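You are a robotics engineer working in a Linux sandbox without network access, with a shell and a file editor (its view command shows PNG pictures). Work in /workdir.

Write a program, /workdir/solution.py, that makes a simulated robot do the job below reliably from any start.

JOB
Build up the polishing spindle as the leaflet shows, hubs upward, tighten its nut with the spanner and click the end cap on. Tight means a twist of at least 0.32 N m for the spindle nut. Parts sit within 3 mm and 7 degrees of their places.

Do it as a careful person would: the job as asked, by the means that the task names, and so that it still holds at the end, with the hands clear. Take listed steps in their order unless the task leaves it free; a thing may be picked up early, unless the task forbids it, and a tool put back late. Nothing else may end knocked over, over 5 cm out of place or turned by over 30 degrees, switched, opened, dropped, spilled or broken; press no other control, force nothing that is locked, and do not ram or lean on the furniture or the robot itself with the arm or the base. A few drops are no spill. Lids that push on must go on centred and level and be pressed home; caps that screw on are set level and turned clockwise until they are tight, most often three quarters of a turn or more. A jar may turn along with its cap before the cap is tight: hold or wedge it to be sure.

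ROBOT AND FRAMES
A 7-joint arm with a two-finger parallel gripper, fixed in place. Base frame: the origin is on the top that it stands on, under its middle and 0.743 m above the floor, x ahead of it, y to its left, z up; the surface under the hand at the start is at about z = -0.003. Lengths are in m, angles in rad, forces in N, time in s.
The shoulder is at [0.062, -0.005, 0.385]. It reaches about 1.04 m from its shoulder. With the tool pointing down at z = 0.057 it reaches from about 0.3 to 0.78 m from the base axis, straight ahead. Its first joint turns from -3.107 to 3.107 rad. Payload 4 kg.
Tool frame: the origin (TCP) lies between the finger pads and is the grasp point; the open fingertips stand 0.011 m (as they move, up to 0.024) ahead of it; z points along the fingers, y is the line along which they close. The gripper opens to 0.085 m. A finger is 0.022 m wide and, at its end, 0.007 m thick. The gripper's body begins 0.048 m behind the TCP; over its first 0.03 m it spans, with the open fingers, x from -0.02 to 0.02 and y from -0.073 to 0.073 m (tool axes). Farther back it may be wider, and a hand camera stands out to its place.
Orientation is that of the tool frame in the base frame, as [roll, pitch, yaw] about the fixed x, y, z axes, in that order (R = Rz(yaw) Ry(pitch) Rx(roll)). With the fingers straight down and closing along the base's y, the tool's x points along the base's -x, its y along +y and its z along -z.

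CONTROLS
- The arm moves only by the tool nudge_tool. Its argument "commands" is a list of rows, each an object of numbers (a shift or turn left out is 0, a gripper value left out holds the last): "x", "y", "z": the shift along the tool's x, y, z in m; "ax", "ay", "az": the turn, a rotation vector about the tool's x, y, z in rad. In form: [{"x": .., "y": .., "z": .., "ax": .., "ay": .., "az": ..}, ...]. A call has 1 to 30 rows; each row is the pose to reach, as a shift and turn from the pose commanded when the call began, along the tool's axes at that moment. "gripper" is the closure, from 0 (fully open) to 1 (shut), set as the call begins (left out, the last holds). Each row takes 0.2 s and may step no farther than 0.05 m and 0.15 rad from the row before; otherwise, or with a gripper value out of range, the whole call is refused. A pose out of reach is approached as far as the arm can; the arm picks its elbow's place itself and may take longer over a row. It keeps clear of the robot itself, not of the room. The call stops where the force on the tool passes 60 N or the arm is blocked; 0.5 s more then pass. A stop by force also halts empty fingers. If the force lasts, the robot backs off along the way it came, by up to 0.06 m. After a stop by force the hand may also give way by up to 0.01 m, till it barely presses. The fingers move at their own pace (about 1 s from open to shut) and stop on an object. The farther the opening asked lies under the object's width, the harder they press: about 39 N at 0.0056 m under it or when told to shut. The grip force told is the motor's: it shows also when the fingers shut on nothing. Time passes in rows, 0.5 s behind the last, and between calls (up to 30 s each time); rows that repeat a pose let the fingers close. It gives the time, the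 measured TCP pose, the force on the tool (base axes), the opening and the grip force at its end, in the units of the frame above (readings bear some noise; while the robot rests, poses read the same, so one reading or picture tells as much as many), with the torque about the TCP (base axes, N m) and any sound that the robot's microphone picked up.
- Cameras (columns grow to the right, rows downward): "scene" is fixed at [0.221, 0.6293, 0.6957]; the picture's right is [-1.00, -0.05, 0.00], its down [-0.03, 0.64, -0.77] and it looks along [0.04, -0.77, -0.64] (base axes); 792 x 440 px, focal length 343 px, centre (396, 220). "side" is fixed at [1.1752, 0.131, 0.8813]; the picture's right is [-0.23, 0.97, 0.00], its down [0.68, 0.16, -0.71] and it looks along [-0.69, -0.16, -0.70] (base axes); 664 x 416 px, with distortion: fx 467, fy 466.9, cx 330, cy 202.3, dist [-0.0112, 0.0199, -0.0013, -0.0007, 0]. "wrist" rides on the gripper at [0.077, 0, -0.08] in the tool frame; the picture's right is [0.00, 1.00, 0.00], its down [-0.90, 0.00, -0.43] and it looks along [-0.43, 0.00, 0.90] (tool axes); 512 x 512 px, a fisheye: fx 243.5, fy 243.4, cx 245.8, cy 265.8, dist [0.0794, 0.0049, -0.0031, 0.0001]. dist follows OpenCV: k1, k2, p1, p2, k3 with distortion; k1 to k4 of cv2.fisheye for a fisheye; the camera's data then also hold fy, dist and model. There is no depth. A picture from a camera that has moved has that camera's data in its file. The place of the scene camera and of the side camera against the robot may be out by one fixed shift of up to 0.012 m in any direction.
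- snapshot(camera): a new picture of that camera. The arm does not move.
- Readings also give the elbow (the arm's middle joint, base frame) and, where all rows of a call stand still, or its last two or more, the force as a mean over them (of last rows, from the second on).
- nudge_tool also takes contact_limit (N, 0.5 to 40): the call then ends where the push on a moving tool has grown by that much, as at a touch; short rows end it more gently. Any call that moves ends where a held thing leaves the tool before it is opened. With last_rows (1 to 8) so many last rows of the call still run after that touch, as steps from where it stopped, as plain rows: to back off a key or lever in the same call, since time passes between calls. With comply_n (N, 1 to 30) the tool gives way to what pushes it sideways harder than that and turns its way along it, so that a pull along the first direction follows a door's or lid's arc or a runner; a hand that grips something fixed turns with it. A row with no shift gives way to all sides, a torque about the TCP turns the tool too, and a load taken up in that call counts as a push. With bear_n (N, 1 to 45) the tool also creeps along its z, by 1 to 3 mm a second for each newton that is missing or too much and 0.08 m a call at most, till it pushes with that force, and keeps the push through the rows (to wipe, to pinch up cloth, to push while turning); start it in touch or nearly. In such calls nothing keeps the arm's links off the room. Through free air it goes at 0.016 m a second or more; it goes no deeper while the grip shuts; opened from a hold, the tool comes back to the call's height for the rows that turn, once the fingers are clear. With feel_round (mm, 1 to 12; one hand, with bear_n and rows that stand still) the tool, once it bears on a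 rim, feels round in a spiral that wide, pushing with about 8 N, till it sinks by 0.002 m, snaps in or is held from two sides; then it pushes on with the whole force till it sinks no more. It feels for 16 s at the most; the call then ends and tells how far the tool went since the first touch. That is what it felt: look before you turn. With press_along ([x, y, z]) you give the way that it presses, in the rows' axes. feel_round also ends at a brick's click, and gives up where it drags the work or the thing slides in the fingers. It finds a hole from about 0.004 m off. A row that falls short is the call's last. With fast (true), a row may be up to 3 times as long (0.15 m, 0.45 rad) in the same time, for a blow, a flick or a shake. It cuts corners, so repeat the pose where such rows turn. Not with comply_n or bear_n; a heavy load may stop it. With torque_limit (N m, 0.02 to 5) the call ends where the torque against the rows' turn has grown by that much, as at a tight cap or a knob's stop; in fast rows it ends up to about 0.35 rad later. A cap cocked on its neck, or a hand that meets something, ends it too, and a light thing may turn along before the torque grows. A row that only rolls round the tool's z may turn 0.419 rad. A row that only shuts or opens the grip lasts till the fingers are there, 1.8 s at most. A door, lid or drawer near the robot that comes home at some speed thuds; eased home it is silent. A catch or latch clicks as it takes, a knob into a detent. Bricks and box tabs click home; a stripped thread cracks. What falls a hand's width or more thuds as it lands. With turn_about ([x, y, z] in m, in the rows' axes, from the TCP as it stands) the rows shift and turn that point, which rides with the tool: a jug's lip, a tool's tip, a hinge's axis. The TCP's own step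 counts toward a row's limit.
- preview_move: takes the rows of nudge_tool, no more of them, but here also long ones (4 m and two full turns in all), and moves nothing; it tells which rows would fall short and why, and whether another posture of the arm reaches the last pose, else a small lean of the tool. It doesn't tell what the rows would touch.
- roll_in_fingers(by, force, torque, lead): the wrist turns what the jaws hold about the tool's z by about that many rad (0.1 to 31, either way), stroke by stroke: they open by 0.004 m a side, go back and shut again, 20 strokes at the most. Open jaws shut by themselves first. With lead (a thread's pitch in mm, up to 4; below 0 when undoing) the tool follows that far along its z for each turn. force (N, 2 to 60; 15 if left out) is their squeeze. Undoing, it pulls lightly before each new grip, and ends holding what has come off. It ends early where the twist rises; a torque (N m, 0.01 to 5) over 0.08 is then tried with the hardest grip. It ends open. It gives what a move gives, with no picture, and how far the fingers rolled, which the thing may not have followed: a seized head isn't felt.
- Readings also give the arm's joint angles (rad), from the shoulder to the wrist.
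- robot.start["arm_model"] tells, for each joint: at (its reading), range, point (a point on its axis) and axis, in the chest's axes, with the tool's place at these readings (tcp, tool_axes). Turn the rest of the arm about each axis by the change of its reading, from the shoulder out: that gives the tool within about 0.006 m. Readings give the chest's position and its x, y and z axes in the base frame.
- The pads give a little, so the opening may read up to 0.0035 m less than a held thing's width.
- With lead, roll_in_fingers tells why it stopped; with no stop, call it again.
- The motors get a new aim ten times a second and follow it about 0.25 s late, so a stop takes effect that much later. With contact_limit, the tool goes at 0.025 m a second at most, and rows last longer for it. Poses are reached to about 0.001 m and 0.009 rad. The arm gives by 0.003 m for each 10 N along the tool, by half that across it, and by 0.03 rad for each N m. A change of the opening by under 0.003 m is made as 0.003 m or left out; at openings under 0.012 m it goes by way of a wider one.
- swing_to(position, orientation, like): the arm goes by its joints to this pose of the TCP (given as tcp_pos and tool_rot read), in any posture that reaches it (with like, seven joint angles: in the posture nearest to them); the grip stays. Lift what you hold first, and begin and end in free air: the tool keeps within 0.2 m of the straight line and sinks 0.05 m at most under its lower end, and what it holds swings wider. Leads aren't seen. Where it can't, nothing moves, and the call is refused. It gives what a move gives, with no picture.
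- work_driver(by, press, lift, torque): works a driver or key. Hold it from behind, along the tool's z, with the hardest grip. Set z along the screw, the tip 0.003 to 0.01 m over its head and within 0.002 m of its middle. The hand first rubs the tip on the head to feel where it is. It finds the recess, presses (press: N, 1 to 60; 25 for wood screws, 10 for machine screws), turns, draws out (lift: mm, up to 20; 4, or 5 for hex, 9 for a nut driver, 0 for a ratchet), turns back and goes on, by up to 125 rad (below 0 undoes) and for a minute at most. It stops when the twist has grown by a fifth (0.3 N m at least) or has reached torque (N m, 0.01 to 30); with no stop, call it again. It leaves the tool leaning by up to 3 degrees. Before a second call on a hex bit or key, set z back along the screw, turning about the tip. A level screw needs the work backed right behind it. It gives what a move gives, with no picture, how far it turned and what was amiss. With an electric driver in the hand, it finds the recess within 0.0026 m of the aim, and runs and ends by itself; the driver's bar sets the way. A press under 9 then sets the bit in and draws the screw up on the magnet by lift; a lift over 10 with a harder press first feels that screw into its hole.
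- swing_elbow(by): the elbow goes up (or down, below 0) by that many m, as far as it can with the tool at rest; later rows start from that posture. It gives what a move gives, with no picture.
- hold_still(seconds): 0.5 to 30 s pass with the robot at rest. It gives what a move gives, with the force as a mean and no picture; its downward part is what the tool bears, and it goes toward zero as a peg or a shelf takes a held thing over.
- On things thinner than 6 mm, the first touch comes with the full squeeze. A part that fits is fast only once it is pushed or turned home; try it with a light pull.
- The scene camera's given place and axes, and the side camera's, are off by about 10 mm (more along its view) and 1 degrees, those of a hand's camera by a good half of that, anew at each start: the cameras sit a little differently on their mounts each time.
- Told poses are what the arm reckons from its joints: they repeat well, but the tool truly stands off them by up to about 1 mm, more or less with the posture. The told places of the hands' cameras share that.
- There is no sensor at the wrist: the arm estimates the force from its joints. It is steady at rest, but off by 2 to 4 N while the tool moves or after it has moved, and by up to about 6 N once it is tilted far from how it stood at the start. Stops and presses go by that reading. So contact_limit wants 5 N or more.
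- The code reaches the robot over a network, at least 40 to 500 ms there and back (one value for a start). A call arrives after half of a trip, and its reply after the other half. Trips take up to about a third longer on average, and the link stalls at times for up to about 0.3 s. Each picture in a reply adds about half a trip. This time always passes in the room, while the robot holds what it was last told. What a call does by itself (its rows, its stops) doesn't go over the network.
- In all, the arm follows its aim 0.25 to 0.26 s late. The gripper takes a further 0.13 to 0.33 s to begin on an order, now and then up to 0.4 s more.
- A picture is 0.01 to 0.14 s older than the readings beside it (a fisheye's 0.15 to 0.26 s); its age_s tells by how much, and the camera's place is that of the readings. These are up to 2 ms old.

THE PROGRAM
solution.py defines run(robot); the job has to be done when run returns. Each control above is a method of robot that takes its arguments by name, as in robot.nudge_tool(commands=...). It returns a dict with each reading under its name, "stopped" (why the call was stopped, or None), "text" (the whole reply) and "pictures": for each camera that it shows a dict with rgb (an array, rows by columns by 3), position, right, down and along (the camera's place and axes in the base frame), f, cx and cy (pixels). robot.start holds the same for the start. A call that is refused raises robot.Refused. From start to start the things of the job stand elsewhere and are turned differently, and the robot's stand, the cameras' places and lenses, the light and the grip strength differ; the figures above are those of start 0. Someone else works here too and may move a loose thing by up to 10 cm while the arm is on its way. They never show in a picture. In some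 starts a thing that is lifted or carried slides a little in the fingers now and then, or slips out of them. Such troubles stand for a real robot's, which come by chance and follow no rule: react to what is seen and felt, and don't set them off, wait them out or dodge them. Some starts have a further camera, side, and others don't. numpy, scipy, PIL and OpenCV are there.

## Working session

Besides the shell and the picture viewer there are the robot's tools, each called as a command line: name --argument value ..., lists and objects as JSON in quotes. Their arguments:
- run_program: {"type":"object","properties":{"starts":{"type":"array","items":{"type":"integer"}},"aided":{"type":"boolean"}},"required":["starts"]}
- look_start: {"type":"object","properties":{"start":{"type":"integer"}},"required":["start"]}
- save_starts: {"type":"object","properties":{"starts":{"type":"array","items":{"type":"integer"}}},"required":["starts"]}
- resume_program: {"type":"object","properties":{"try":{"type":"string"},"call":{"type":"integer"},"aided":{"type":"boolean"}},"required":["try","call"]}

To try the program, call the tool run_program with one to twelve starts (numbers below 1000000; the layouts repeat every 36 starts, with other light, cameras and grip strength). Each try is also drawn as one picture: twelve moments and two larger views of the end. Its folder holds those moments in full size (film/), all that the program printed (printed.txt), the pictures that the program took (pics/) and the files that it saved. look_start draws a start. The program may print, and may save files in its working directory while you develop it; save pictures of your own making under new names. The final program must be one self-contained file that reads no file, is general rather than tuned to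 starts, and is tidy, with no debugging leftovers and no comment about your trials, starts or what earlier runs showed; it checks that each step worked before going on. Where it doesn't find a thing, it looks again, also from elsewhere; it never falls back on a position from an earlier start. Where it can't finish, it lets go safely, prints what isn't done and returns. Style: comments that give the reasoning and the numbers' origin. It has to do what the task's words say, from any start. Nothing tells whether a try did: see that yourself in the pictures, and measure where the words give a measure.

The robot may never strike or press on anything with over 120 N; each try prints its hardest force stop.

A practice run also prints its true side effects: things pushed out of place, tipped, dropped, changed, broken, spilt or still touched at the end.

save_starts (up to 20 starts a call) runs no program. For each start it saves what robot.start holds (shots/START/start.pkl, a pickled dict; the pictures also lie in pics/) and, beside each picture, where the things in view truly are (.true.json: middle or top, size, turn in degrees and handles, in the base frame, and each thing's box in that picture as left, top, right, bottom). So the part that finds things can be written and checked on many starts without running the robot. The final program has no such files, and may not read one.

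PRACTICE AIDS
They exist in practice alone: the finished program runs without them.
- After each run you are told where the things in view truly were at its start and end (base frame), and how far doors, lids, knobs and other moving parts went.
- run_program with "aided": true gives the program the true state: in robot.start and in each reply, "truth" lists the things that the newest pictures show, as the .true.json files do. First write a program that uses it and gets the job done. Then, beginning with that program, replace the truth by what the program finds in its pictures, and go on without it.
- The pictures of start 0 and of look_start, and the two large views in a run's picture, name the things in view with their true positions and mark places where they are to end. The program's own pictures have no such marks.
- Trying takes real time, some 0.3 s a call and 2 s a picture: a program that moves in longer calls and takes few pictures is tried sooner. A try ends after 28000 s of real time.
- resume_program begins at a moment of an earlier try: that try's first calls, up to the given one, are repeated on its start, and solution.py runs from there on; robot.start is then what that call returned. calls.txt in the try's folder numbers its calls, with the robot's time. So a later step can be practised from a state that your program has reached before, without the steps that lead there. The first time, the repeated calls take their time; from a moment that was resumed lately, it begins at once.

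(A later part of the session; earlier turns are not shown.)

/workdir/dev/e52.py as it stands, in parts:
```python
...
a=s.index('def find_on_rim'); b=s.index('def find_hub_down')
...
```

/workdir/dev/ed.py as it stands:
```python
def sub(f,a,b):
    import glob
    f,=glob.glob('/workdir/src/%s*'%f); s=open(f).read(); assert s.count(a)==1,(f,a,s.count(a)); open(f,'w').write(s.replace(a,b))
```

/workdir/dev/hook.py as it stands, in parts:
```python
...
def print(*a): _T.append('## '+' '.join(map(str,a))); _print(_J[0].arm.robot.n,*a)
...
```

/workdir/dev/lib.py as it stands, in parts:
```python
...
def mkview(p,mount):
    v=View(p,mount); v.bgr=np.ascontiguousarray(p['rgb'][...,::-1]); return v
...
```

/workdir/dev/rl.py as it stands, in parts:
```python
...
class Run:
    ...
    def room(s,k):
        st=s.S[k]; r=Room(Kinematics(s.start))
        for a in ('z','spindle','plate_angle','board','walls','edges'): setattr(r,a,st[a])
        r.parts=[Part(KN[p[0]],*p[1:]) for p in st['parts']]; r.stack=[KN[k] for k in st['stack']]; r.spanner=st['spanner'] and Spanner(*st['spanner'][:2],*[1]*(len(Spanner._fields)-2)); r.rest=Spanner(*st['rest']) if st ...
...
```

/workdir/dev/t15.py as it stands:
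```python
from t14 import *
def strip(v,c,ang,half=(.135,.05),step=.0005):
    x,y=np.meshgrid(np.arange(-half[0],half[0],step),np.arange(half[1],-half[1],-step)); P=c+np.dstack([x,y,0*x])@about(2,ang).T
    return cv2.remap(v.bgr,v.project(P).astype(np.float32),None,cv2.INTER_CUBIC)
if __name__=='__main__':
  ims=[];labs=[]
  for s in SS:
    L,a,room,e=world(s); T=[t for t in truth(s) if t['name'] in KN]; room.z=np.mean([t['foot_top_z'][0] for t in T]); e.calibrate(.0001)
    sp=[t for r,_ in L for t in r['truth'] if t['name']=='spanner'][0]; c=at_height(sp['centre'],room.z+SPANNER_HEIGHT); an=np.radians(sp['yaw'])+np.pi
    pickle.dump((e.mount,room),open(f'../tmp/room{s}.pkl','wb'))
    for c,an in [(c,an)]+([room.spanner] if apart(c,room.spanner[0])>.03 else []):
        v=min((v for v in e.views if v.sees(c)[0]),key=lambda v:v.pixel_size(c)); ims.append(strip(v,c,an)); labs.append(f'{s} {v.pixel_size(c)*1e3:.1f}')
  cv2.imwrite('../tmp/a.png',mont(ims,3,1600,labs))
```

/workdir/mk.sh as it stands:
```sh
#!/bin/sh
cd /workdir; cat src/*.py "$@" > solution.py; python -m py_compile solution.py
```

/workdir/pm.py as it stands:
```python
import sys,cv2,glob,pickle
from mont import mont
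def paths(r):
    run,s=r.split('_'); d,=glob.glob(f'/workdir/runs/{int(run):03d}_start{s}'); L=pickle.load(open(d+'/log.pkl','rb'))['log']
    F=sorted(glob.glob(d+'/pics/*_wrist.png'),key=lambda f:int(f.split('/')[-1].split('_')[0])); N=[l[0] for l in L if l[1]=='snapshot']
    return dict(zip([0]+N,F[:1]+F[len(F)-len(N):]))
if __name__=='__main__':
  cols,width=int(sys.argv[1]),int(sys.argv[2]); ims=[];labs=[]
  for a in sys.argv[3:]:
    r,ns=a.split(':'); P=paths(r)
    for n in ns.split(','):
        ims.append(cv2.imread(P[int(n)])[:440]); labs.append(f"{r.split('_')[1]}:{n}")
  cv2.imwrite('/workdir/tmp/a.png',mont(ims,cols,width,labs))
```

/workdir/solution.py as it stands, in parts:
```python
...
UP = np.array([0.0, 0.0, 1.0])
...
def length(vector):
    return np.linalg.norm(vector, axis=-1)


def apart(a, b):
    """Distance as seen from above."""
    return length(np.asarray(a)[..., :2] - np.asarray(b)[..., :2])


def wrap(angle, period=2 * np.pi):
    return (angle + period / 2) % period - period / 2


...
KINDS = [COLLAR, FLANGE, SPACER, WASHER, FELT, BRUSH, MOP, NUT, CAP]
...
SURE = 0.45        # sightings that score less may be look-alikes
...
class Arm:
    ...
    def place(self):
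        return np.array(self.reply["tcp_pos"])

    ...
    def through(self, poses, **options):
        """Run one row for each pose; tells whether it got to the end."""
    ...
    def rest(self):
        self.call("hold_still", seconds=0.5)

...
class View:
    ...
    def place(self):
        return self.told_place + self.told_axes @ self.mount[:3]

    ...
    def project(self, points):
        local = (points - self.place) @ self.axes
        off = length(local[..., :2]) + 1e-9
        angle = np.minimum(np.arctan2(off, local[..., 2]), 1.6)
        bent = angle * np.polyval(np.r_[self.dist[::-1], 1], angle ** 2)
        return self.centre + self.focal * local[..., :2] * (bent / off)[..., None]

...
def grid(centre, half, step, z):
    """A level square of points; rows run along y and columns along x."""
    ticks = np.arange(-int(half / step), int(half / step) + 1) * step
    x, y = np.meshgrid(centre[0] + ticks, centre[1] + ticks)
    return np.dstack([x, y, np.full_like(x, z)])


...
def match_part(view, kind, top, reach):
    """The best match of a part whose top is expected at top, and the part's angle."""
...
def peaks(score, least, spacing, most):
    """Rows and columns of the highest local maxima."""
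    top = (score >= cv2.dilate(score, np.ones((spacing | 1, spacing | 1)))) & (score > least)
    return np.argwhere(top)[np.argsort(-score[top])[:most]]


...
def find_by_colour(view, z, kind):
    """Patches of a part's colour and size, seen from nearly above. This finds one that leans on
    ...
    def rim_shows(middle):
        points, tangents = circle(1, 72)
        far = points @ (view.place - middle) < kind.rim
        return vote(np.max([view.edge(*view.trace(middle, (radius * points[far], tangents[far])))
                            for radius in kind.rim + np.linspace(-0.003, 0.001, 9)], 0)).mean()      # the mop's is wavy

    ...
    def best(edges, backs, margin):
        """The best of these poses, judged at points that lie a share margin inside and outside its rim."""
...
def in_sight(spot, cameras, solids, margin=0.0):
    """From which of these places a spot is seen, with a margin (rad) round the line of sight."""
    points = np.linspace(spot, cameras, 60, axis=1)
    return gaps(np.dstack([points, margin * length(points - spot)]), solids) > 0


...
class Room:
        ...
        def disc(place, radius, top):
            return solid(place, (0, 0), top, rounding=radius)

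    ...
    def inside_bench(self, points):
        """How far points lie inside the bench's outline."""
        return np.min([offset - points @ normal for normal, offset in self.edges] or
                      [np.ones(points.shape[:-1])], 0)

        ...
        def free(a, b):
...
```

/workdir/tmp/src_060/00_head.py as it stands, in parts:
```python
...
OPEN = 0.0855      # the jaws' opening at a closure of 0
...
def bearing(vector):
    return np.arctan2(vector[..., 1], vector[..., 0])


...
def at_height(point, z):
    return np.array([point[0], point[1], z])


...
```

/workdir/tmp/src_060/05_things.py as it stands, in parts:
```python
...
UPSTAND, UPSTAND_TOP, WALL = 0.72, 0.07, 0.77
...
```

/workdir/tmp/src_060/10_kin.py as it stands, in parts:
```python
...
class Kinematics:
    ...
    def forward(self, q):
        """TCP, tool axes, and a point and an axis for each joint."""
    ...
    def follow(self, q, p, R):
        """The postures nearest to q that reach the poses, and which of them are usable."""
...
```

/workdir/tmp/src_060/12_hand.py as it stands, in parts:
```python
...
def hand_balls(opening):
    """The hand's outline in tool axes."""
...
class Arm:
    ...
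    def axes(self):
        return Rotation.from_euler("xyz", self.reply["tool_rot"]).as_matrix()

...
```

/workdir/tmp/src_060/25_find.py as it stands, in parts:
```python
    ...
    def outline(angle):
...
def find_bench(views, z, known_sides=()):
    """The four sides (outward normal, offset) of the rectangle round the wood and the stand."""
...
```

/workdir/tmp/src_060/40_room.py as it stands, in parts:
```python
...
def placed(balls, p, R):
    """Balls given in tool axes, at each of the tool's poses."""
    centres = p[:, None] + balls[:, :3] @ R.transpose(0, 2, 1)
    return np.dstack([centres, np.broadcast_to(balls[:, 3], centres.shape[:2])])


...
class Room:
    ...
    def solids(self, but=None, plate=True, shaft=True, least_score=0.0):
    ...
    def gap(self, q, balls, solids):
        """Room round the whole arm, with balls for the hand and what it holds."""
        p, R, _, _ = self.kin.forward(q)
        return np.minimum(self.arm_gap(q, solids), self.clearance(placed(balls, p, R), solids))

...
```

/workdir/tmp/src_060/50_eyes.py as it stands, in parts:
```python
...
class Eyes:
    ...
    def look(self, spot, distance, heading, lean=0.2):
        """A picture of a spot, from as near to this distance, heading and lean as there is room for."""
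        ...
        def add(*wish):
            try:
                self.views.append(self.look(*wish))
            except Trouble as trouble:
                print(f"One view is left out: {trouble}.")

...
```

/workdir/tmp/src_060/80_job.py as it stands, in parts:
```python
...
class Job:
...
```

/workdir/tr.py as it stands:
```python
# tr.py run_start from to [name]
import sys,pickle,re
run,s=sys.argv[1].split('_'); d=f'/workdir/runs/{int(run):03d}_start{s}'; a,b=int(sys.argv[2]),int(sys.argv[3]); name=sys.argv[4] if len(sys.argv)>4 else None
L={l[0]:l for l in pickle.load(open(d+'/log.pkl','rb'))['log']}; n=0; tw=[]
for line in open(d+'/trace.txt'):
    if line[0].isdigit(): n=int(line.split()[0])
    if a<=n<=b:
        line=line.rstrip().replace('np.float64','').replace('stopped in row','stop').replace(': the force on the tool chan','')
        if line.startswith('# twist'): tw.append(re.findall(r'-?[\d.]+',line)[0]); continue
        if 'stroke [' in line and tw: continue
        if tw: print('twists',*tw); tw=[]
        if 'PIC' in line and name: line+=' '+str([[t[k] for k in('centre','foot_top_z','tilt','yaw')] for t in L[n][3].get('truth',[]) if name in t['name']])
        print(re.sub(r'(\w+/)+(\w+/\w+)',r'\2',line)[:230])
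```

```bash
cd /workdir && cat > dev/t110.py <<'E'
from rl import *
import os
for k in (47,50,51,61,71):
  for d in sorted(glob.glob(f'/workdir/runs/{k:03d}_start*')):
    if not os.path.exists(d+'/log.pkl'): continue
    r=Run(f"{k}_{d.split('start')[1]}"); room=r.room(1); kin=room.kin
    v=mkview(pic(d+'/pics/000_wrist.png'),np.zeros(6))
    e0=find_bench([v],-.005)
    wn,wo=room.walls[0]
    q=np.array(r.start['joint angles']); out=[]; g=1; npic=0
    for n in sorted(r.L):
        l=r.L[n]
        if l[1]=='snapshot':
            out.append(g); g=1; npic+=1
            if npic==3: break
            continue
        q2=np.array(l[3]['joint angles']); Q=np.linspace(q,q2,8); q=q2
        room.walls=room.walls[:1]; room.z=-1
        p,R,pts,_=kin.forward(Q); b=placed(hand_balls(OPEN),p,R)
        g=min(g,(wo-b[...,:3]@wn-b[...,3]).min(),(wo-pts[:,3:]@wn-.065).min())
    near=max(e0,key=lambda e:e[0]@wn) if e0 else None
    q0=np.array(r.start['joint angles'])
    print(r.name,'wall %4.0f %.2f'%(np.degrees(bearing(wn)),wo),'first edge',near and '%4.0f %.2f'%(np.degrees(bearing(near[0])),near[1]),'size',e0 and '%.2f %.2f'%(e0[0][1]+e0[2][1],e0[1][1]+e0[3][1]),'gaps',np.round(out,2),np.round(q0[:3],1))
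E
cd dev && python t110.py
```

```text
47_114 wall -129 0.26 first edge -130 0.24 size 0.77 1.10 gaps [0.14 0.28 0.28] [-0.8  0.3  0.1]
47_125 wall  -92 0.62 first edge  -90 0.64 size 1.13 0.78 gaps [0.26 0.31 0.29] [-0.5  0.3  0.3]
47_147 wall   90 0.65 first edge   90 0.54 size 1.07 0.66 gaps [0.25 0.34 0.31] [ 1.   0.2 -0. ]
47_157 wall -138 0.28 first edge -138 0.31 size 0.81 1.23 gaps [0.25 0.21 0.18] [-0.9  0.2 -1.5]
47_159 wall  -92 0.20 first edge  -93 0.22 size 0.81 0.83 gaps [0.15 0.09 0.09] [1.3 0.1 0. ]
47_160 wall -138 0.22 first edge -138 0.23 size 0.79 1.10 gaps [0.2  0.21 0.1 ] [-0.3  0.   0.1]
47_162 wall  -94 0.28 first edge  -95 0.31 size 0.82 1.12 gaps [0.22 0.18 0.18] [0.8 0.2 0. ]
47_165 wall  -84 0.33 first edge  -84 0.36 size 1.00 0.81 gaps [0.26 0.21 0.21] [ 1.4  0.1 -0. ]
47_168 wall -134 0.24 first edge -134 0.11 size 0.65 1.05 gaps [0.24 0.21 0.19] [ 0.3  0.3 -0.4]
47_169 wall -136 0.23 first edge -135 0.21 size 0.75 1.08 gaps [0.29 0.24 0.2 ] [0.  0.2 0.7]
47_171 wall -139 0.29 first edge -139 0.30 size 0.80 1.14 gaps [0.28 0.29 0.25] [-0.5  0.2  0.4]
47_172 wall -141 0.25 first edge -141 0.16 size 0.69 1.27 gaps [0.26 0.23 0.22] [ 0.6  0.2 -0.1]
50_216 wall -129 0.25 first edge -129 0.27 size 0.79 1.06 gaps [0.29 0.24 0.24] [0.3 0.2 0.8]
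50_217 wall -140 0.29 first edge -140 0.29 size 0.78 1.19 gaps [0.29 0.3  0.3 ] [-0.6  0.2  0.2]
50_218 wall -131 0.26 first edge -132 0.26 size 0.78 1.08 gaps [0.23 0.23 0.23] [-0.6  0.4 -1.2]
50_219 wall   90 0.65 first edge   90 0.67 size 1.16 0.80 gaps [0.33 0.33 0.29] [-0.   0.3 -0.7]
50_220 wall  -96 0.35 first edge  -96 0.39 size 0.83 1.18 gaps [0.25 0.2  0.2 ] [ 0.2  0.2 -0.4]
50_221 wall -133 0.21 first edge -132 0.21 size 0.78 1.04 gaps [0.17 0.23 0.17] [-0.4  0.2  0.4]
50_222 wall -130 0.24 first edge  -88 0.66 size 0.81 1.22 gaps [0.24 0.22 0.21] [ 0.2  0.5 -0.5]
50_223 wall -140 0.32 first edge -140 0.36 size 0.82 1.11 gaps [0.34 0.31 0.3 ] [0.2 0.3 0.8]
50_224 wall -142 0.22 first edge -142 0.22 size 0.78 1.29 gaps [0.15 0.2  0.18] [ 2.2 -0.4  1.3]
50_225 wall  -89 0.24 first edge  -88 0.29 size 0.69 0.83 gaps [0.18 0.17 0.17] [ 1.2  0.1 -0. ]
50_226 wall  180 0.22 first edge  180 0.08 size 0.64 1.21 gaps [0.14 0.27 0.25] [ 1.9 -0.6  1.1]
50_232 wall -138 0.22 first edge -139 0.22 size 0.78 1.07 gaps [0.25 0.23 0.23] [-0.3  0.2  0.4]
51_227 wall  -84 0.27 first edge  -84 0.32 size 1.17 0.82 gaps [0.2  0.18 0.18] [ 0.1  0.3 -0.6]
51_228 wall -134 0.25 first edge -134 0.25 size 0.76 1.09 gaps [0.23 0.21 0.21] [-0.6  0.5 -1.2]
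51_229 wall -138 0.26 first edge -139 0.32 size 0.84 1.10 gaps [0.12 0.22 0.17] [ 1.8 -0.6  1.2]
51_230 wall  -90 0.24 first edge  -91 0.30 size 0.85 1.11 gaps [0.2  0.17 0.17] [ 0.6  0.4 -0.1]
51_231 wall  -92 0.19 first edge  -92 0.21 size 0.80 1.09 gaps [0.04 0.14 0.14] [-0.6  0.4 -1.1]
51_233 wall  -91 0.61 first edge  -92 0.67 size 0.84 1.17 gaps [0.17 0.17 0.17] [-0.1  0.3 -0.7]
51_234 wall  -94 0.27 first edge  -95 0.33 size 0.84 1.13 gaps [0.21 0.17 0.17] [0.9 0.1 0. ]
51_235 wall  -84 0.65 first edge  -84 0.74 size 1.22 0.87 gaps [0.15 0.15 0.15] [-0.2  0.4 -0.8]
51_236 wall -132 0.23 first edge -132 0.16 size 0.70 1.04 gaps [0.24 0.23 0.23] [-0.4  0.5  0.4]
51_237 wall  -84 0.31 first edge  -83 0.35 size 1.22 0.80 gaps [0.1  0.18 0.18] [-0.6  0.5 -1.2]
51_238 wall  -88 0.19 first edge  -89 0.21 size 1.00 0.80 gaps [0.13 0.13 0.13] [ 0.2  0.2 -0.5]
51_268 wall -138 0.21 first edge -138 0.11 size 0.67 1.10 gaps [0.22 0.19 0.19] [ 0.3  0.3 -0.4]
61_242 wall  -90 0.21 first edge  -90 0.26 size 1.16 0.83 gaps [0.19 0.15 0.15] [0.8 0.2 0.1]
61_245 wall  -95 0.65 first edge  -96 0.67 size 0.79 1.18 gaps [0.28 0.3  0.28] [-0.6  0.2  0.4]
61_246 wall  -94 0.24 first edge  -94 0.30 size 0.83 1.01 gaps [0.19 0.17 0.13] [ 1.4  0.1 -0.1]
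61_251 wall  -92 0.38 first edge  -90 0.41 size 1.20 0.79 gaps [0.19 0.35 0.3 ] [0.3 0.3 0.9]
61_252 wall -129 0.24 first edge -129 0.26 size 0.78 1.02 gaps [0.28 0.23 0.23] [0.1 0.3 0.7]
61_253 wall -140 0.27 first edge -139 0.32 size 0.81 1.24 gaps [0.16 0.18 0.18] [ 1.9 -0.5  1.2]
61_254 wall -131 0.25 first edge -132 0.24 size 0.77 1.09 gaps [0.2  0.26 0.15] [-0.5  0.2  0.3]
61_255 wall   90 0.64 first edge   91 0.74 size 0.99 0.88 gaps [0.31 0.18 0.18] [0.9 0.6 1.7]
61_256 wall  -96 0.32 first edge  -95 0.36 size 0.81 1.18 gaps [0.19 0.31 0.29] [0.4 0.3 0.8]
61_257 wall -133 0.21 first edge -132 0.23 size 0.79 1.20 gaps [0.04 0.19 0.18] [ 1.9 -0.6  1.1]
61_258 wall -129 0.24 first edge -130 0.22 size 0.76 1.24 gaps [0.22 0.2  0.2 ] [-0.6  0.4 -1.1]
61_259 wall -140 0.31 first edge -140 0.34 size 0.80 1.21 gaps [0.34 0.29 0.29] [-0.4  0.2  0.4]
71_260 wall -142 0.21 first edge -141 0.18 size 0.73 1.07 gaps [0.09 0.19 0.19] [ 2.  -0.7  1.3]
71_261 wall  -89 0.23 first edge  -87 0.25 size 0.79 0.78 gaps [-0.04  0.13  0.16] [-2.4 -0.7 -1.5]
71_262 wall  179 0.19 first edge  178 0.08 size 1.26 0.67 gaps [0.26 0.17 0.17] [-0.9  0.3  0.1]
71_263 wall  -84 0.27 first edge  -85 0.29 size 1.17 0.79 gaps [0.06 0.19 0.19] [-0.7  0.5 -1.2]
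71_264 wall -135 0.24 first edge -134 0.30 size 0.83 1.11 gaps [0.28 0.24 0.14] [0.4 0.2 0.8]
71_265 wall -138 0.26 first edge -138 0.07 size 0.59 1.16 gaps [0.29 0.21 0.16] [-0.2  0.6 -0.8]
71_266 wall  -90 0.24 first edge  -90 0.28 size 1.19 0.81 gaps [0.14 0.17 0.17] [-0.1  0.5 -0.8]
71_267 wall  -92 0.19 first edge  -93 0.18 size 0.78 1.11 gaps [-0.    0.15  0.15] [-2.4 -0.7 -1.5]
71_269 wall  -92 0.60 first edge  -90 0.59 size 0.80 0.75 gaps [0.32 0.19 0.19] [ 0.2  0.3 -0.5]
71_270 wall  -49 0.27 first edge  -49 0.26 size 1.25 0.75 gaps [0.05 0.18 0.17] [-0.2  0.3 -0.9]
71_271 wall  -84 0.65 first edge  -84 0.73 size 1.19 0.85 gaps [0.29 0.2  0.2 ] [ 1.9 -0.5  1.3]
71_272 wall -132 0.23 first edge -132 0.22 size 0.77 1.18 gaps [0.21 0.2  0.2 ] [-0.5  0.4 -1.1]
```

```bash
cd /workdir && python - <<'E'
import sys; sys.path.insert(0,'dev')
from ed import sub
sub('50','''        heading = bearing(arm.axes[:, 0])
        room.edges = find_bench(self.views, room.z)
        for change in (0, -np.sign(arm.joints[6]) * np.pi / 2):
            add(room.bench_middle if room.edges else np.array([0.45, 0, room.z]), 0.55, heading + change)
            room.edges = find_bench(self.views, room.z)
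''','''        heading = bearing(arm.axes[:, 0])
        for change in (0, -np.sign(arm.joints[6]) * np.pi / 2):
            self.see_bench()
            add(room.bench_middle if room.edges else at_height(arm.place, room.z), 0.55, heading + change)
''')
sub('50','''    def find_furniture(self):
        room = self.room
        room.edges = find_bench(self.views, room.z)
''','''    def see_bench(self):
        """Find the bench's outline. For all that tells, a wall may be on any side where the arm is not,
        and nearer than it seems, since the upstand looks like more bench."""
        arm, room = self.arm, self.room
        room.edges = find_bench(self.views, room.z)
        joints = arm.kin.forward(arm.joints[None])[2][0]
        room.walls = [(normal, max(offset - UPSTAND_TOP, (joints @ normal).max() + 0.11)) for normal, offset in room.edges]

    def find_furniture(self):
        room = self.room
        self.see_bench()
''')
E
head -12 dev/t15.py; cat > dev/t111.py <<'E'
from rl import *
import os,time
class Rb:
    Refused=ValueError
for k in (47,50,51,61,71):
  for d in sorted(glob.glob(f'/workdir/runs/{k:03d}_start*')):
    if not os.path.exists(d+'/log.pkl'): continue
    r=Run(f"{k}_{d.split('start')[1]}"); true=r.room(1); kin=true.kin; true.walls=true.walls[:1]
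    res=[]
    q0=np.array(r.start['joint angles'])
    for seed in range(4 if abs(q0[2])>.85 else 1):
        rb=Rb(); rb.start=dict(r.start,pictures=dict(wrist=pic(d+'/pics/000_wrist.png')))
        job=Job(rb); arm=job.arm; job.room.random=np.random.default_rng(seed); Q=[q0]
        arm.swing=lambda q:Q.append(q); job.eyes.picture=lambda:0
        job.eyes.see_bench()
        try: job.eyes.look(job.room.bench_middle,.55,bearing(arm.axes[:,0]))
        except Trouble as e: res.append('NOWAY'); continue
        W=np.vstack([np.linspace(a,b,15) for a,b in zip(Q,Q[1:])]); wn,wo=true.walls[0]
        p,R,pts,_=kin.forward(W); b=placed(hand_balls(OPEN),p,R)
        res.append('%d:%.2f/%.2f'%(len(Q)-1,min((wo-b[...,:3]@wn-b[...,3]).min(),(wo-pts[:,3:]@wn-.065).min()),true.gap(W,hand_balls(OPEN),true.solids()).min()))
    if len(res)>1 or 'NOWAY' in res or float(res[0][2:6])<.12: print(r.name,*res)
E
./mk.sh; cd dev && python t111.py
```

```text
from t14 import *
def strip(v,c,ang,half=(.135,.05),step=.0005):
    x,y=np.meshgrid(np.arange(-half[0],half[0],step),np.arange(half[1],-half[1],-step)); P=c+np.dstack([x,y,0*x])@about(2,ang).T
    return cv2.remap(v.bgr,v.project(P).astype(np.float32),None,cv2.INTER_CUBIC)
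if __name__=='__main__':
  ims=[];labs=[]
  for s in SS:
    L,a,room,e=world(s); T=[t for t in truth(s) if t['name'] in KN]; room.z=np.mean([t['foot_top_z'][0] for t in T]); e.calibrate(.0001)
    sp=[t for r,_ in L for t in r['truth'] if t['name']=='spanner'][0]; c=at_height(sp['centre'],room.z+SPANNER_HEIGHT); an=np.radians(sp['yaw'])+np.pi
    pickle.dump((e.mount,room),open(f'../tmp/room{s}.pkl','wb'))
    for c,an in [(c,an)]+([room.spanner] if apart(c,room.spanner[0])>.03 else []):
        v=min((v for v in e.views if v.sees(c)[0]),key=lambda v:v.pixel_size(c)); ims.append(strip(v,c,an)); labs.append(f'{s} {v.pixel_size(c)*1e3:.1f}')
47_157 1:0.25/0.06 1:0.25/0.06 1:0.25/0.06 1:0.25/0.06
50_218 1:0.23/0.06 1:0.23/0.06 1:0.23/0.06 1:0.23/0.06
50_224 1:0.15/0.06 1:0.15/0.06 1:0.15/0.06 1:0.15/0.06
50_226 3:0.20/0.05 3:0.20/0.05 3:0.20/0.05 3:0.20/0.05
51_228 1:0.23/0.06 1:0.23/0.06 1:0.23/0.06 1:0.23/0.06
51_229 1:0.11/0.05 1:0.11/0.05 1:0.11/0.05 1:0.11/0.05
51_231 1:0.04/0.03 1:0.04/0.03 1:0.04/0.03 1:0.04/0.03
51_237 1:0.10/0.05 1:0.10/0.05 1:0.10/0.05 1:0.10/0.05
61_251 1:0.19/0.05 1:0.19/0.05 1:0.19/0.05 1:0.19/0.05
61_253 1:0.16/0.06 1:0.16/0.06 1:0.16/0.06 1:0.16/0.06
61_255 1:0.31/0.05 1:0.31/0.05 1:0.31/0.05 1:0.31/0.05
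61_257 2:0.06/0.05 2:0.06/0.05 2:0.06/0.05 2:0.06/0.05
61_258 1:0.22/0.06 1:0.22/0.06 1:0.22/0.06 1:0.22/0.06
71_260 2:0.15/0.05 2:0.15/0.05 2:0.15/0.05 2:0.15/0.05
71_261 2:0.10/0.03 NOWAY 2:0.10/0.03 3:0.08/0.03
71_263 1:0.06/0.05 1:0.06/0.05 1:0.06/0.05 1:0.06/0.05
71_267 3:0.09/0.03 3:0.08/0.03 NOWAY 5:0.09/0.03
71_270 1:0.05/0.05 1:0.05/0.05 1:0.05/0.05 1:0.05/0.05
71_271 4:0.28/0.05 3:0.32/0.05 3:0.32/0.06 3:0.29/0.05
71_272 1:0.21/0.07 1:0.21/0.07 1:0.21/0.07 1:0.21/0.07
```

```bash
cd /workdir && python - <<'E'
import sys; sys.path.insert(0,'dev')
from ed import sub
sub('40','''        return kin.follow(seeds, p, R)[0]
''','''        # With the upper arm upright, the first and third joints can unwind while the hand stands still.
        upright = (start + goal) / 2 + np.outer([-0.5, 0, 0.5], [1, 0, 1, 0, 0, 0, 0]) * (goal[0] - start[0])
        upright[:, 1] = 0
        return np.vstack([kin.follow(seeds, p, R)[0], upright])
''')
E
./mk.sh; cd dev && python t111.py
```

```text
47_157 1:0.25/0.06 1:0.25/0.06 1:0.25/0.06 1:0.25/0.06
50_218 1:0.23/0.06 1:0.23/0.06 1:0.23/0.06 1:0.23/0.06
50_224 1:0.15/0.06 1:0.15/0.06 1:0.15/0.06 1:0.15/0.06
50_226 3:0.20/0.05 3:0.20/0.05 3:0.20/0.05 3:0.20/0.05
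51_228 1:0.23/0.06 1:0.23/0.06 1:0.23/0.06 1:0.23/0.06
51_229 1:0.11/0.05 1:0.11/0.05 1:0.11/0.05 1:0.11/0.05
51_231 1:0.04/0.03 1:0.04/0.03 1:0.04/0.03 1:0.04/0.03
51_237 1:0.10/0.05 1:0.10/0.05 1:0.10/0.05 1:0.10/0.05
61_251 1:0.19/0.05 1:0.19/0.05 1:0.19/0.05 1:0.19/0.05
61_253 1:0.16/0.06 1:0.16/0.06 1:0.16/0.06 1:0.16/0.06
61_255 1:0.31/0.05 1:0.31/0.05 1:0.31/0.05 1:0.31/0.05
61_257 2:0.06/0.05 2:0.06/0.05 2:0.06/0.05 2:0.06/0.05
61_258 1:0.22/0.06 1:0.22/0.06 1:0.22/0.06 1:0.22/0.06
71_260 2:0.15/0.05 2:0.15/0.05 2:0.15/0.05 2:0.15/0.05
71_261 2:0.10/0.03 2:0.10/0.03 2:0.10/0.03 2:0.10/0.03
71_263 1:0.06/0.05 1:0.06/0.05 1:0.06/0.05 1:0.06/0.05
71_267 3:0.08/0.03 3:0.09/0.03 4:0.08/0.03 3:0.08/0.03
71_270 1:0.05/0.05 1:0.05/0.05 1:0.05/0.05 1:0.05/0.05
71_271 4:0.29/0.05 4:0.29/0.05 4:0.29/0.05 4:0.29/0.05
71_272 1:0.21/0.07 1:0.21/0.07 1:0.21/0.07 1:0.21/0.07
```

```bash
cd /workdir && N=$(grep "persist ('run the nut" runs/071_start267/trace.txt | grep -oE "[0-9]+\)" | tr -d ')'); python tr.py 71_267 $((N-14)) 740 | grep -E "twists|face_nut [0-9]|roll|top_of|engage|draws_off|lower_onto" | cut -c1-175
```

```text
425 834 lower_onto_spindle/carry [401.4 344.0 286.2] F[0 2 3] o18.8
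428 838 lower_onto_spindle/lead [401.9 344.3 273.1] F[-1 1 1] o18.8
429 839 lower_onto_spindle/lead [401.0 344.3 257.3] F[0 2 4] o18.8
430 840 lower_onto_spindle/lead [400.8 345.2 254.2] F[0 3 -1] o18.8 stop 3g
# lower_onto_spindle spindle nut [-0.7 0.9 0.9] sp[401.5 344.4 -3.6]
431 905 run_nut_down/roll_nut [402.0 344.7 248.2] F[0 1 1] o29.3  fingers rolled: 17.977
432 968 run_nut_down/roll_nut [402.2 344.5 243.4] F[-1 1 2] o29.3  fingers rolled: 12.741
433 993 run_nut_down/roll_nut [401.7 345.1 242.5] F[-0 0 3] o29.3 the twist at the wrist rose to the torque ask fingers rolled: 1.78
434 1018 run_nut_down/roll_nut [402.2 345.0 242.4] F[0 3 2] o29.3  fingers rolled: 3.403
435 1031 run_nut_down/roll_nut [402.2 344.6 242.4] F[2 0 1] o29.3 the twist at the wrist rose to the torque ask fingers rolled: 0.506
436 1033 roll_nut/jaws [402.2 344.6 242.4] F[2 1 1] o40.5
# top_of_stack ('spindle nut', (-0.00024539922193922425))
# face_nut 54.6 0 [1.5 1.5 234.0] pull 0.7
477 1108 stroke/engage [514.2 281.3 246.5] F[-1 -1 1] o18.3
478 1115 stroke/engage [474.9 256.7 246.2] F[5 -6 0] o18.3
479 1119 stroke/engage [475.4 258.5 247.1] F[12 -11 1] o18.3
480 1121 stroke/draws_off [487.6 251.9 246.2] F[1 1 0] o18.3
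# face_nut 28.9 0 [1.1 1.5 234.0] pull 0.45
494 1140 stroke/engage [475.4 239.9 245.4] F[0 1 0] o18.3
495 1147 stroke/engage [428.5 240.8 245.6] F[0 2 2] o18.3
496 1151 stroke/engage [427.7 247.8 245.3] F[2 1 2] o18.3
twists -0.01 0.3 0.3 0.16 0.16 0.29 0.29 0.47 0.47 0.18 0.18 0.23 0.23 0.24 0.24 0.1 0.1 0.47 0.47 0.02 0.02 0.4 0.4 0.17 0.17 0.06 0.06 0.14 0.14 0.24 0.24 0.48 0.48 0.5 0.5 
520 1185 come_off/draws_off [391.1 218.5 245.7] F[1 3 0] o18.3
# face_nut 4.4 0 [0.3 1.5 234.0] pull 0.7
528 1199 stroke/engage [524.2 301.5 245.5] F[1 1 -0] o18.3
529 1206 stroke/engage [489.5 271.7 246.2] F[6 -5 2] o18.3
530 1210 stroke/engage [488.7 272.2 246.7] F[13 -10 0] o18.3
531 1212 stroke/draws_off [502.6 268.5 245.0] F[-1 1 0] o18.3
# face_nut 41.6 0 [0.6 1.6 234.0] pull 0.7
545 1231 stroke/engage [497.1 258.0 246.1] F[-1 -0 1] o18.3
546 1238 stroke/engage [451.1 248.5 245.5] F[1 2 -0] o18.3
547 1242 stroke/engage [449.1 255.3 245.4] F[3 1 2] o18.3
twists 0.21 0.39 0.39 0.28 0.28 0.36 0.36 0.13 0.13 0.3 0.3 0.24 0.24 0.21 0.21 0.12 0.12 0.18 0.18 0.4 0.4 0.24 0.24 0.12 0.12 0.25 0.25 0.25 0.25 0.24 0.24 0.24 0.24 0.16 0.
583 1292 come_off/draws_off [388.8 218.1 243.8] F[0 2 -0] o18.3
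# face_nut 5.7 0 [0.1 1.4 234.0] pull 0.7
591 1307 stroke/engage [523.8 304.6 245.7] F[-1 -1 1] o18.3
592 1314 stroke/engage [486.0 277.1 245.6] F[-1 0 1] o18.3
593 1317 stroke/engage [480.9 282.7 246.4] F[-0 0 0] o18.3
twists -0.15 0.16 0.16 0.01 0.01 0.33 0.33 0.3 0.3 0.34 0.34 -0.02 -0.02 0.05 0.05 0.53 0.53 0.21 0.21 0.33 0.33 0.17 0.17 -0.04 -0.04 0.25 0.25 0.1 0.1 0.09 0.09 0.32 0.32 0.
629 1368 come_off/draws_off [441.0 224.5 244.4] F[0 2 1] o18.3
# face_nut 27.0 0 [0.8 1.9 234.0] pull 0.7
637 1380 stroke/engage [471.5 236.9 245.0] F[1 -1 0] o18.3
638 1386 stroke/engage [424.2 240.4 245.8] F[-1 1 1] o18.3
639 1390 stroke/engage [423.4 247.4 244.8] F[-1 1 0] o18.1
twists -0.11 0.05 0.05 0.17 0.17 -0.02 -0.02 0.11 0.11 0.36 0.36 0.08 0.08 0.11 0.11 0.18 0.18 0.03 0.03 0.12 0.12 -0.03 -0.03 0.07 0.07 0.19 0.19 0.32 0.32 0.24 0.24 0.21 0.2
675 1441 come_off/draws_off [356.1 226.4 246.9] F[1 2 1] o18.1
# face_nut 47.8 0 [0.2 1.3 234.0] pull 0.7
684 1456 stroke/engage [505.5 269.1 245.3] F[1 -1 1] o18.1
685 1463 stroke/engage [460.3 255.3 245.8] F[1 -1 1] o18.1
686 1467 stroke/engage [457.2 262.3 245.7] F[-3 -2 -1] o18.1
twists -0.48 -0.04 -0.04 0.01 0.01 0.23 0.23 0.36 0.36 0.34 0.34 0.48 0.48 0.51 0.51 0.38 0.38 0.4 0.4 0.53 0.53 0.52 0.52 0.38 0.38 0.59 0.59 0.55 0.55 0.53 0.53 0.82 0.82 0.
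717 1511 come_off/draws_off [421.0 221.1 244.0] F[1 1 1] o18.1
```

```bash
cd /workdir && ./mk.sh && cat > dev/lint.py <<'E'
import ast,re,collections
s=open('/workdir/solution.py').read(); t=ast.parse(s)
words=collections.Counter(n.id for n in ast.walk(t) if isinstance(n,ast.Name) and isinstance(n.ctx,ast.Load))+collections.Counter(n.attr for n in ast.walk(t) if isinstance(n,ast.Attribute) and isinstance(n.ctx,ast.Load))
for n in ast.walk(t):
    if isinstance(n,(ast.FunctionDef,ast.ClassDef)) and not words[n.name] and n.name not in('run','__init__'): print('unused def',n.name)
    if isinstance(n,ast.Attribute) and isinstance(n.ctx,ast.Store) and not words[n.attr]: print('unused attr',n.attr)
    if isinstance(n,ast.Name) and isinstance(n.ctx,ast.Store) and not words[n.id] and n.id!='_': print('unused name',n.id)
    if isinstance(n,ast.FunctionDef):
        loads={m.id for m in ast.walk(n) if isinstance(m,ast.Name) and isinstance(m.ctx,ast.Load)}
        for x in ({m.id for m in ast.walk(n) if isinstance(m,ast.Name) and isinstance(m.ctx,ast.Store)}|{a.arg for a in n.args.args})-loads-{'_','self'}: print('unused local',n.name,x)
for i,l in enumerate(s.split('\n'),1):
    if len(l)>120: print('long',i,len(l),l.strip()[:140])
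    if re.search(r'truth|open\(|pickle|imwrite|TODO|debug|trial|sleep',l): print('word',i,l)
print(len(s.split('\n')))
E
python dev/lint.py
```

```text
long 332 122 return share * self.through(list(zip(*self.kin.forward(np.linspace(start, start + share * (q - start), 16))[:2])))
long 641 132 return [Part(kind, at_height(cells[row, column], z), 0.0, score[row, column], step) for row, column in peaks(score, 0.3, 15, 8)]
long 746 130 edge, back, score = best(grid(edge, 4.1 * step, step, edge[2]).reshape(-1, 3), back + 4 * step * np.arange(-4, 5), margin)
long 904 130 return self.rest is None or (apart(lying.middle, self.rest.middle) < 0.035 and abs(wrap(lying.way - self.rest.way)) < 0.3)
long 916 125 found.append(disc(part.place, kind.rim, self.z + (kind.rim_height, 2 * kind.rim, kind.height)[part.toppled]))
word 1077     def in_the_open(self, view, part):
long 1178 123 room.walls = [(normal, max(offset - UPSTAND_TOP, (joints @ normal).max() + 0.11)) for normal, offset in room.edges]
long 1212 123 seen = [(n, KINDS.index(part.kind), view.project(part.place + part.kind.height * UP), part.kind.height, part.grain)
long 1232 124 pairs = np.nonzero((numbers[:, None] < numbers) & (kinds[:, None] == kinds) & (length(at[:, None] - at) < gate))
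word 1281                     and room.in_the_open(view, new)):
word 1290         return next((part for part in seen if room.in_the_open(view, part)), None)
long 1296 131 return [part for part in find_by_colour(view, room.z, kind) if kind in room.fallen and room.inside_bench(part.place) > 0.03
long 1704 122 view = eyes.look(at_height(room.spindle, room.stack_top), 0.2, bearing(self.arm.axes[:, 0]) + change, 0.9)
long 1824 130 fits += [(view.match(view.place + far * way, outline, reach), far * length(way), side) for far in (1, 0.94, 1.06)]
long 1894 121 room.rest, self.rest_shift = room.rest._replace(middle=room.rest.middle + shift), self.rest_shift + shift
2208
```

```bash
cd /workdir && python - <<'E'
import sys; sys.path.insert(0,'dev')
from ed import sub
sub('12','''        return share * self.through(list(zip(*self.kin.forward(np.linspace(start, start + share * (q - start), 16))[:2])))
''','''        tcp, tool, _, _ = self.kin.forward(np.linspace(start, start + share * (q - start), 16))
        return share * self.through(list(zip(tcp, tool)))
''')
sub('25','''0.0, score[row, column], step) for row, column in peaks(score, 0.3, 15, 8)]''','''0.0, score[row, column], step)
            for row, column in peaks(score, 0.3, 15, 8)]''')
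sub('25','''        edge, back, score = best(grid(edge, 4.1 * step, step, edge[2]).reshape(-1, 3), back + 4 * step * np.arange(-4, 5), margin)
''','''        nearby = grid(edge, 4.1 * step, step, edge[2]).reshape(-1, 3)
        edge, back, score = best(nearby, back + 4 * step * np.arange(-4, 5), margin)
''')
sub('40','''        return self.rest is None or (apart(lying.middle, self.rest.middle) < 0.035 and abs(wrap(lying.way - self.rest.way)) < 0.3)
''','''        rest = self.rest
        return rest is None or (apart(lying.middle, rest.middle) < 0.035 and abs(wrap(lying.way - rest.way)) < 0.3)
''')
sub('40','''                found.append(disc(part.place, kind.rim, self.z + (kind.rim_height, 2 * kind.rim, kind.height)[part.toppled]))
''','''                height = (kind.rim_height, 2 * kind.rim, kind.height)[part.toppled]
                found.append(disc(part.place, kind.rim, self.z + height))
''')
sub('50','''        """Find the bench's outline. For all that tells, a wall may be on any side where the arm is not,
        and nearer than it seems, since the upstand looks like more bench."""
''','''        """Find the bench's outline. Until more is known, a wall may be on any side, and nearer than
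        it seems, as the upstand looks like more bench. Only the room round the arm's joints is free."""
''')
sub('50','''(joints @ normal).max() + 0.11)) for normal, offset in room.edges]''','''(joints @ normal).max() + 0.11))
                      for normal, offset in room.edges]''')
sub('50','''        seen = [(n, KINDS.index(part.kind), view.project(part.place + part.kind.height * UP), part.kind.height, part.grain)
''','''        seen = [(n, KINDS.index(part.kind), view.project(part.top), part.kind.height, part.grain)
''')
sub('05','''        self.score, self.grain, self.toppled = score, grain, toppled
''','''        self.score, self.grain, self.toppled = score, grain, toppled

    @property
    def top(self):
        return self.place + self.kind.height * UP
''')
sub('40','''        top = part.place + part.kind.height * UP
        return self.inside_bench(top) > -0.02 and in_sight(top, view.place[None], self.solids(least_score=np.inf))[0]
''','''        return (self.inside_bench(part.top) > -0.02
                and in_sight(part.top, view.place[None], self.solids(least_score=np.inf))[0])
''')
sub('60','''match_part(view, kind, part.place + kind.height * UP, 0.006)''','''match_part(view, kind, part.top, 0.006)''')
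sub('25','''rim_shows(part.place + kind.height * UP) >''','''rim_shows(part.top) >''')
sub('50','''        x = np.r_[self.mount, room.z]
''','''        x, alike = np.r_[self.mount, room.z], (numbers[:, None] < numbers) & (kinds[:, None] == kinds)
''')
sub('50','''np.nonzero((numbers[:, None] < numbers) & (kinds[:, None] == kinds) & (length''','''np.nonzero(alike & (length''')
sub('50','''        others = room.solids(least_score=SURE, plate=False)
        return [part for part in find_by_colour(view, room.z, kind) if kind in room.fallen and room.inside_bench(part.place) > 0.03
''','''        if kind not in room.fallen:
            return []
        others = room.solids(least_score=SURE, plate=False)
        return [part for part in find_by_colour(view, room.z, kind) if room.inside_bench(part.place) > 0.03
''')
sub('60','''                view = eyes.look(at_height(room.spindle, room.stack_top), 0.2, bearing(self.arm.axes[:, 0]) + change, 0.9)
''','''                heading = bearing(self.arm.axes[:, 0]) + change
                view = eyes.look(at_height(room.spindle, room.stack_top), 0.2, heading, 0.9)
''')
sub('70','''far * length(way), side) for far in (1, 0.94, 1.06)]''','''far * length(way), side)
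                         for far in (1, 0.94, 1.06)]''')
sub('70','''                room.rest, self.rest_shift = room.rest._replace(middle=room.rest.middle + shift), self.rest_shift + shift
''','''                room.rest = room.rest._replace(middle=room.rest.middle + shift)
                self.rest_shift = self.rest_shift + shift
''')
E
./mk.sh; python dev/lint.py | grep -v "^word"; cp solution.py tmp/final_072.py; rm -rf tmp/src_072; cp -r src tmp/src_072
```

```text
2223
```

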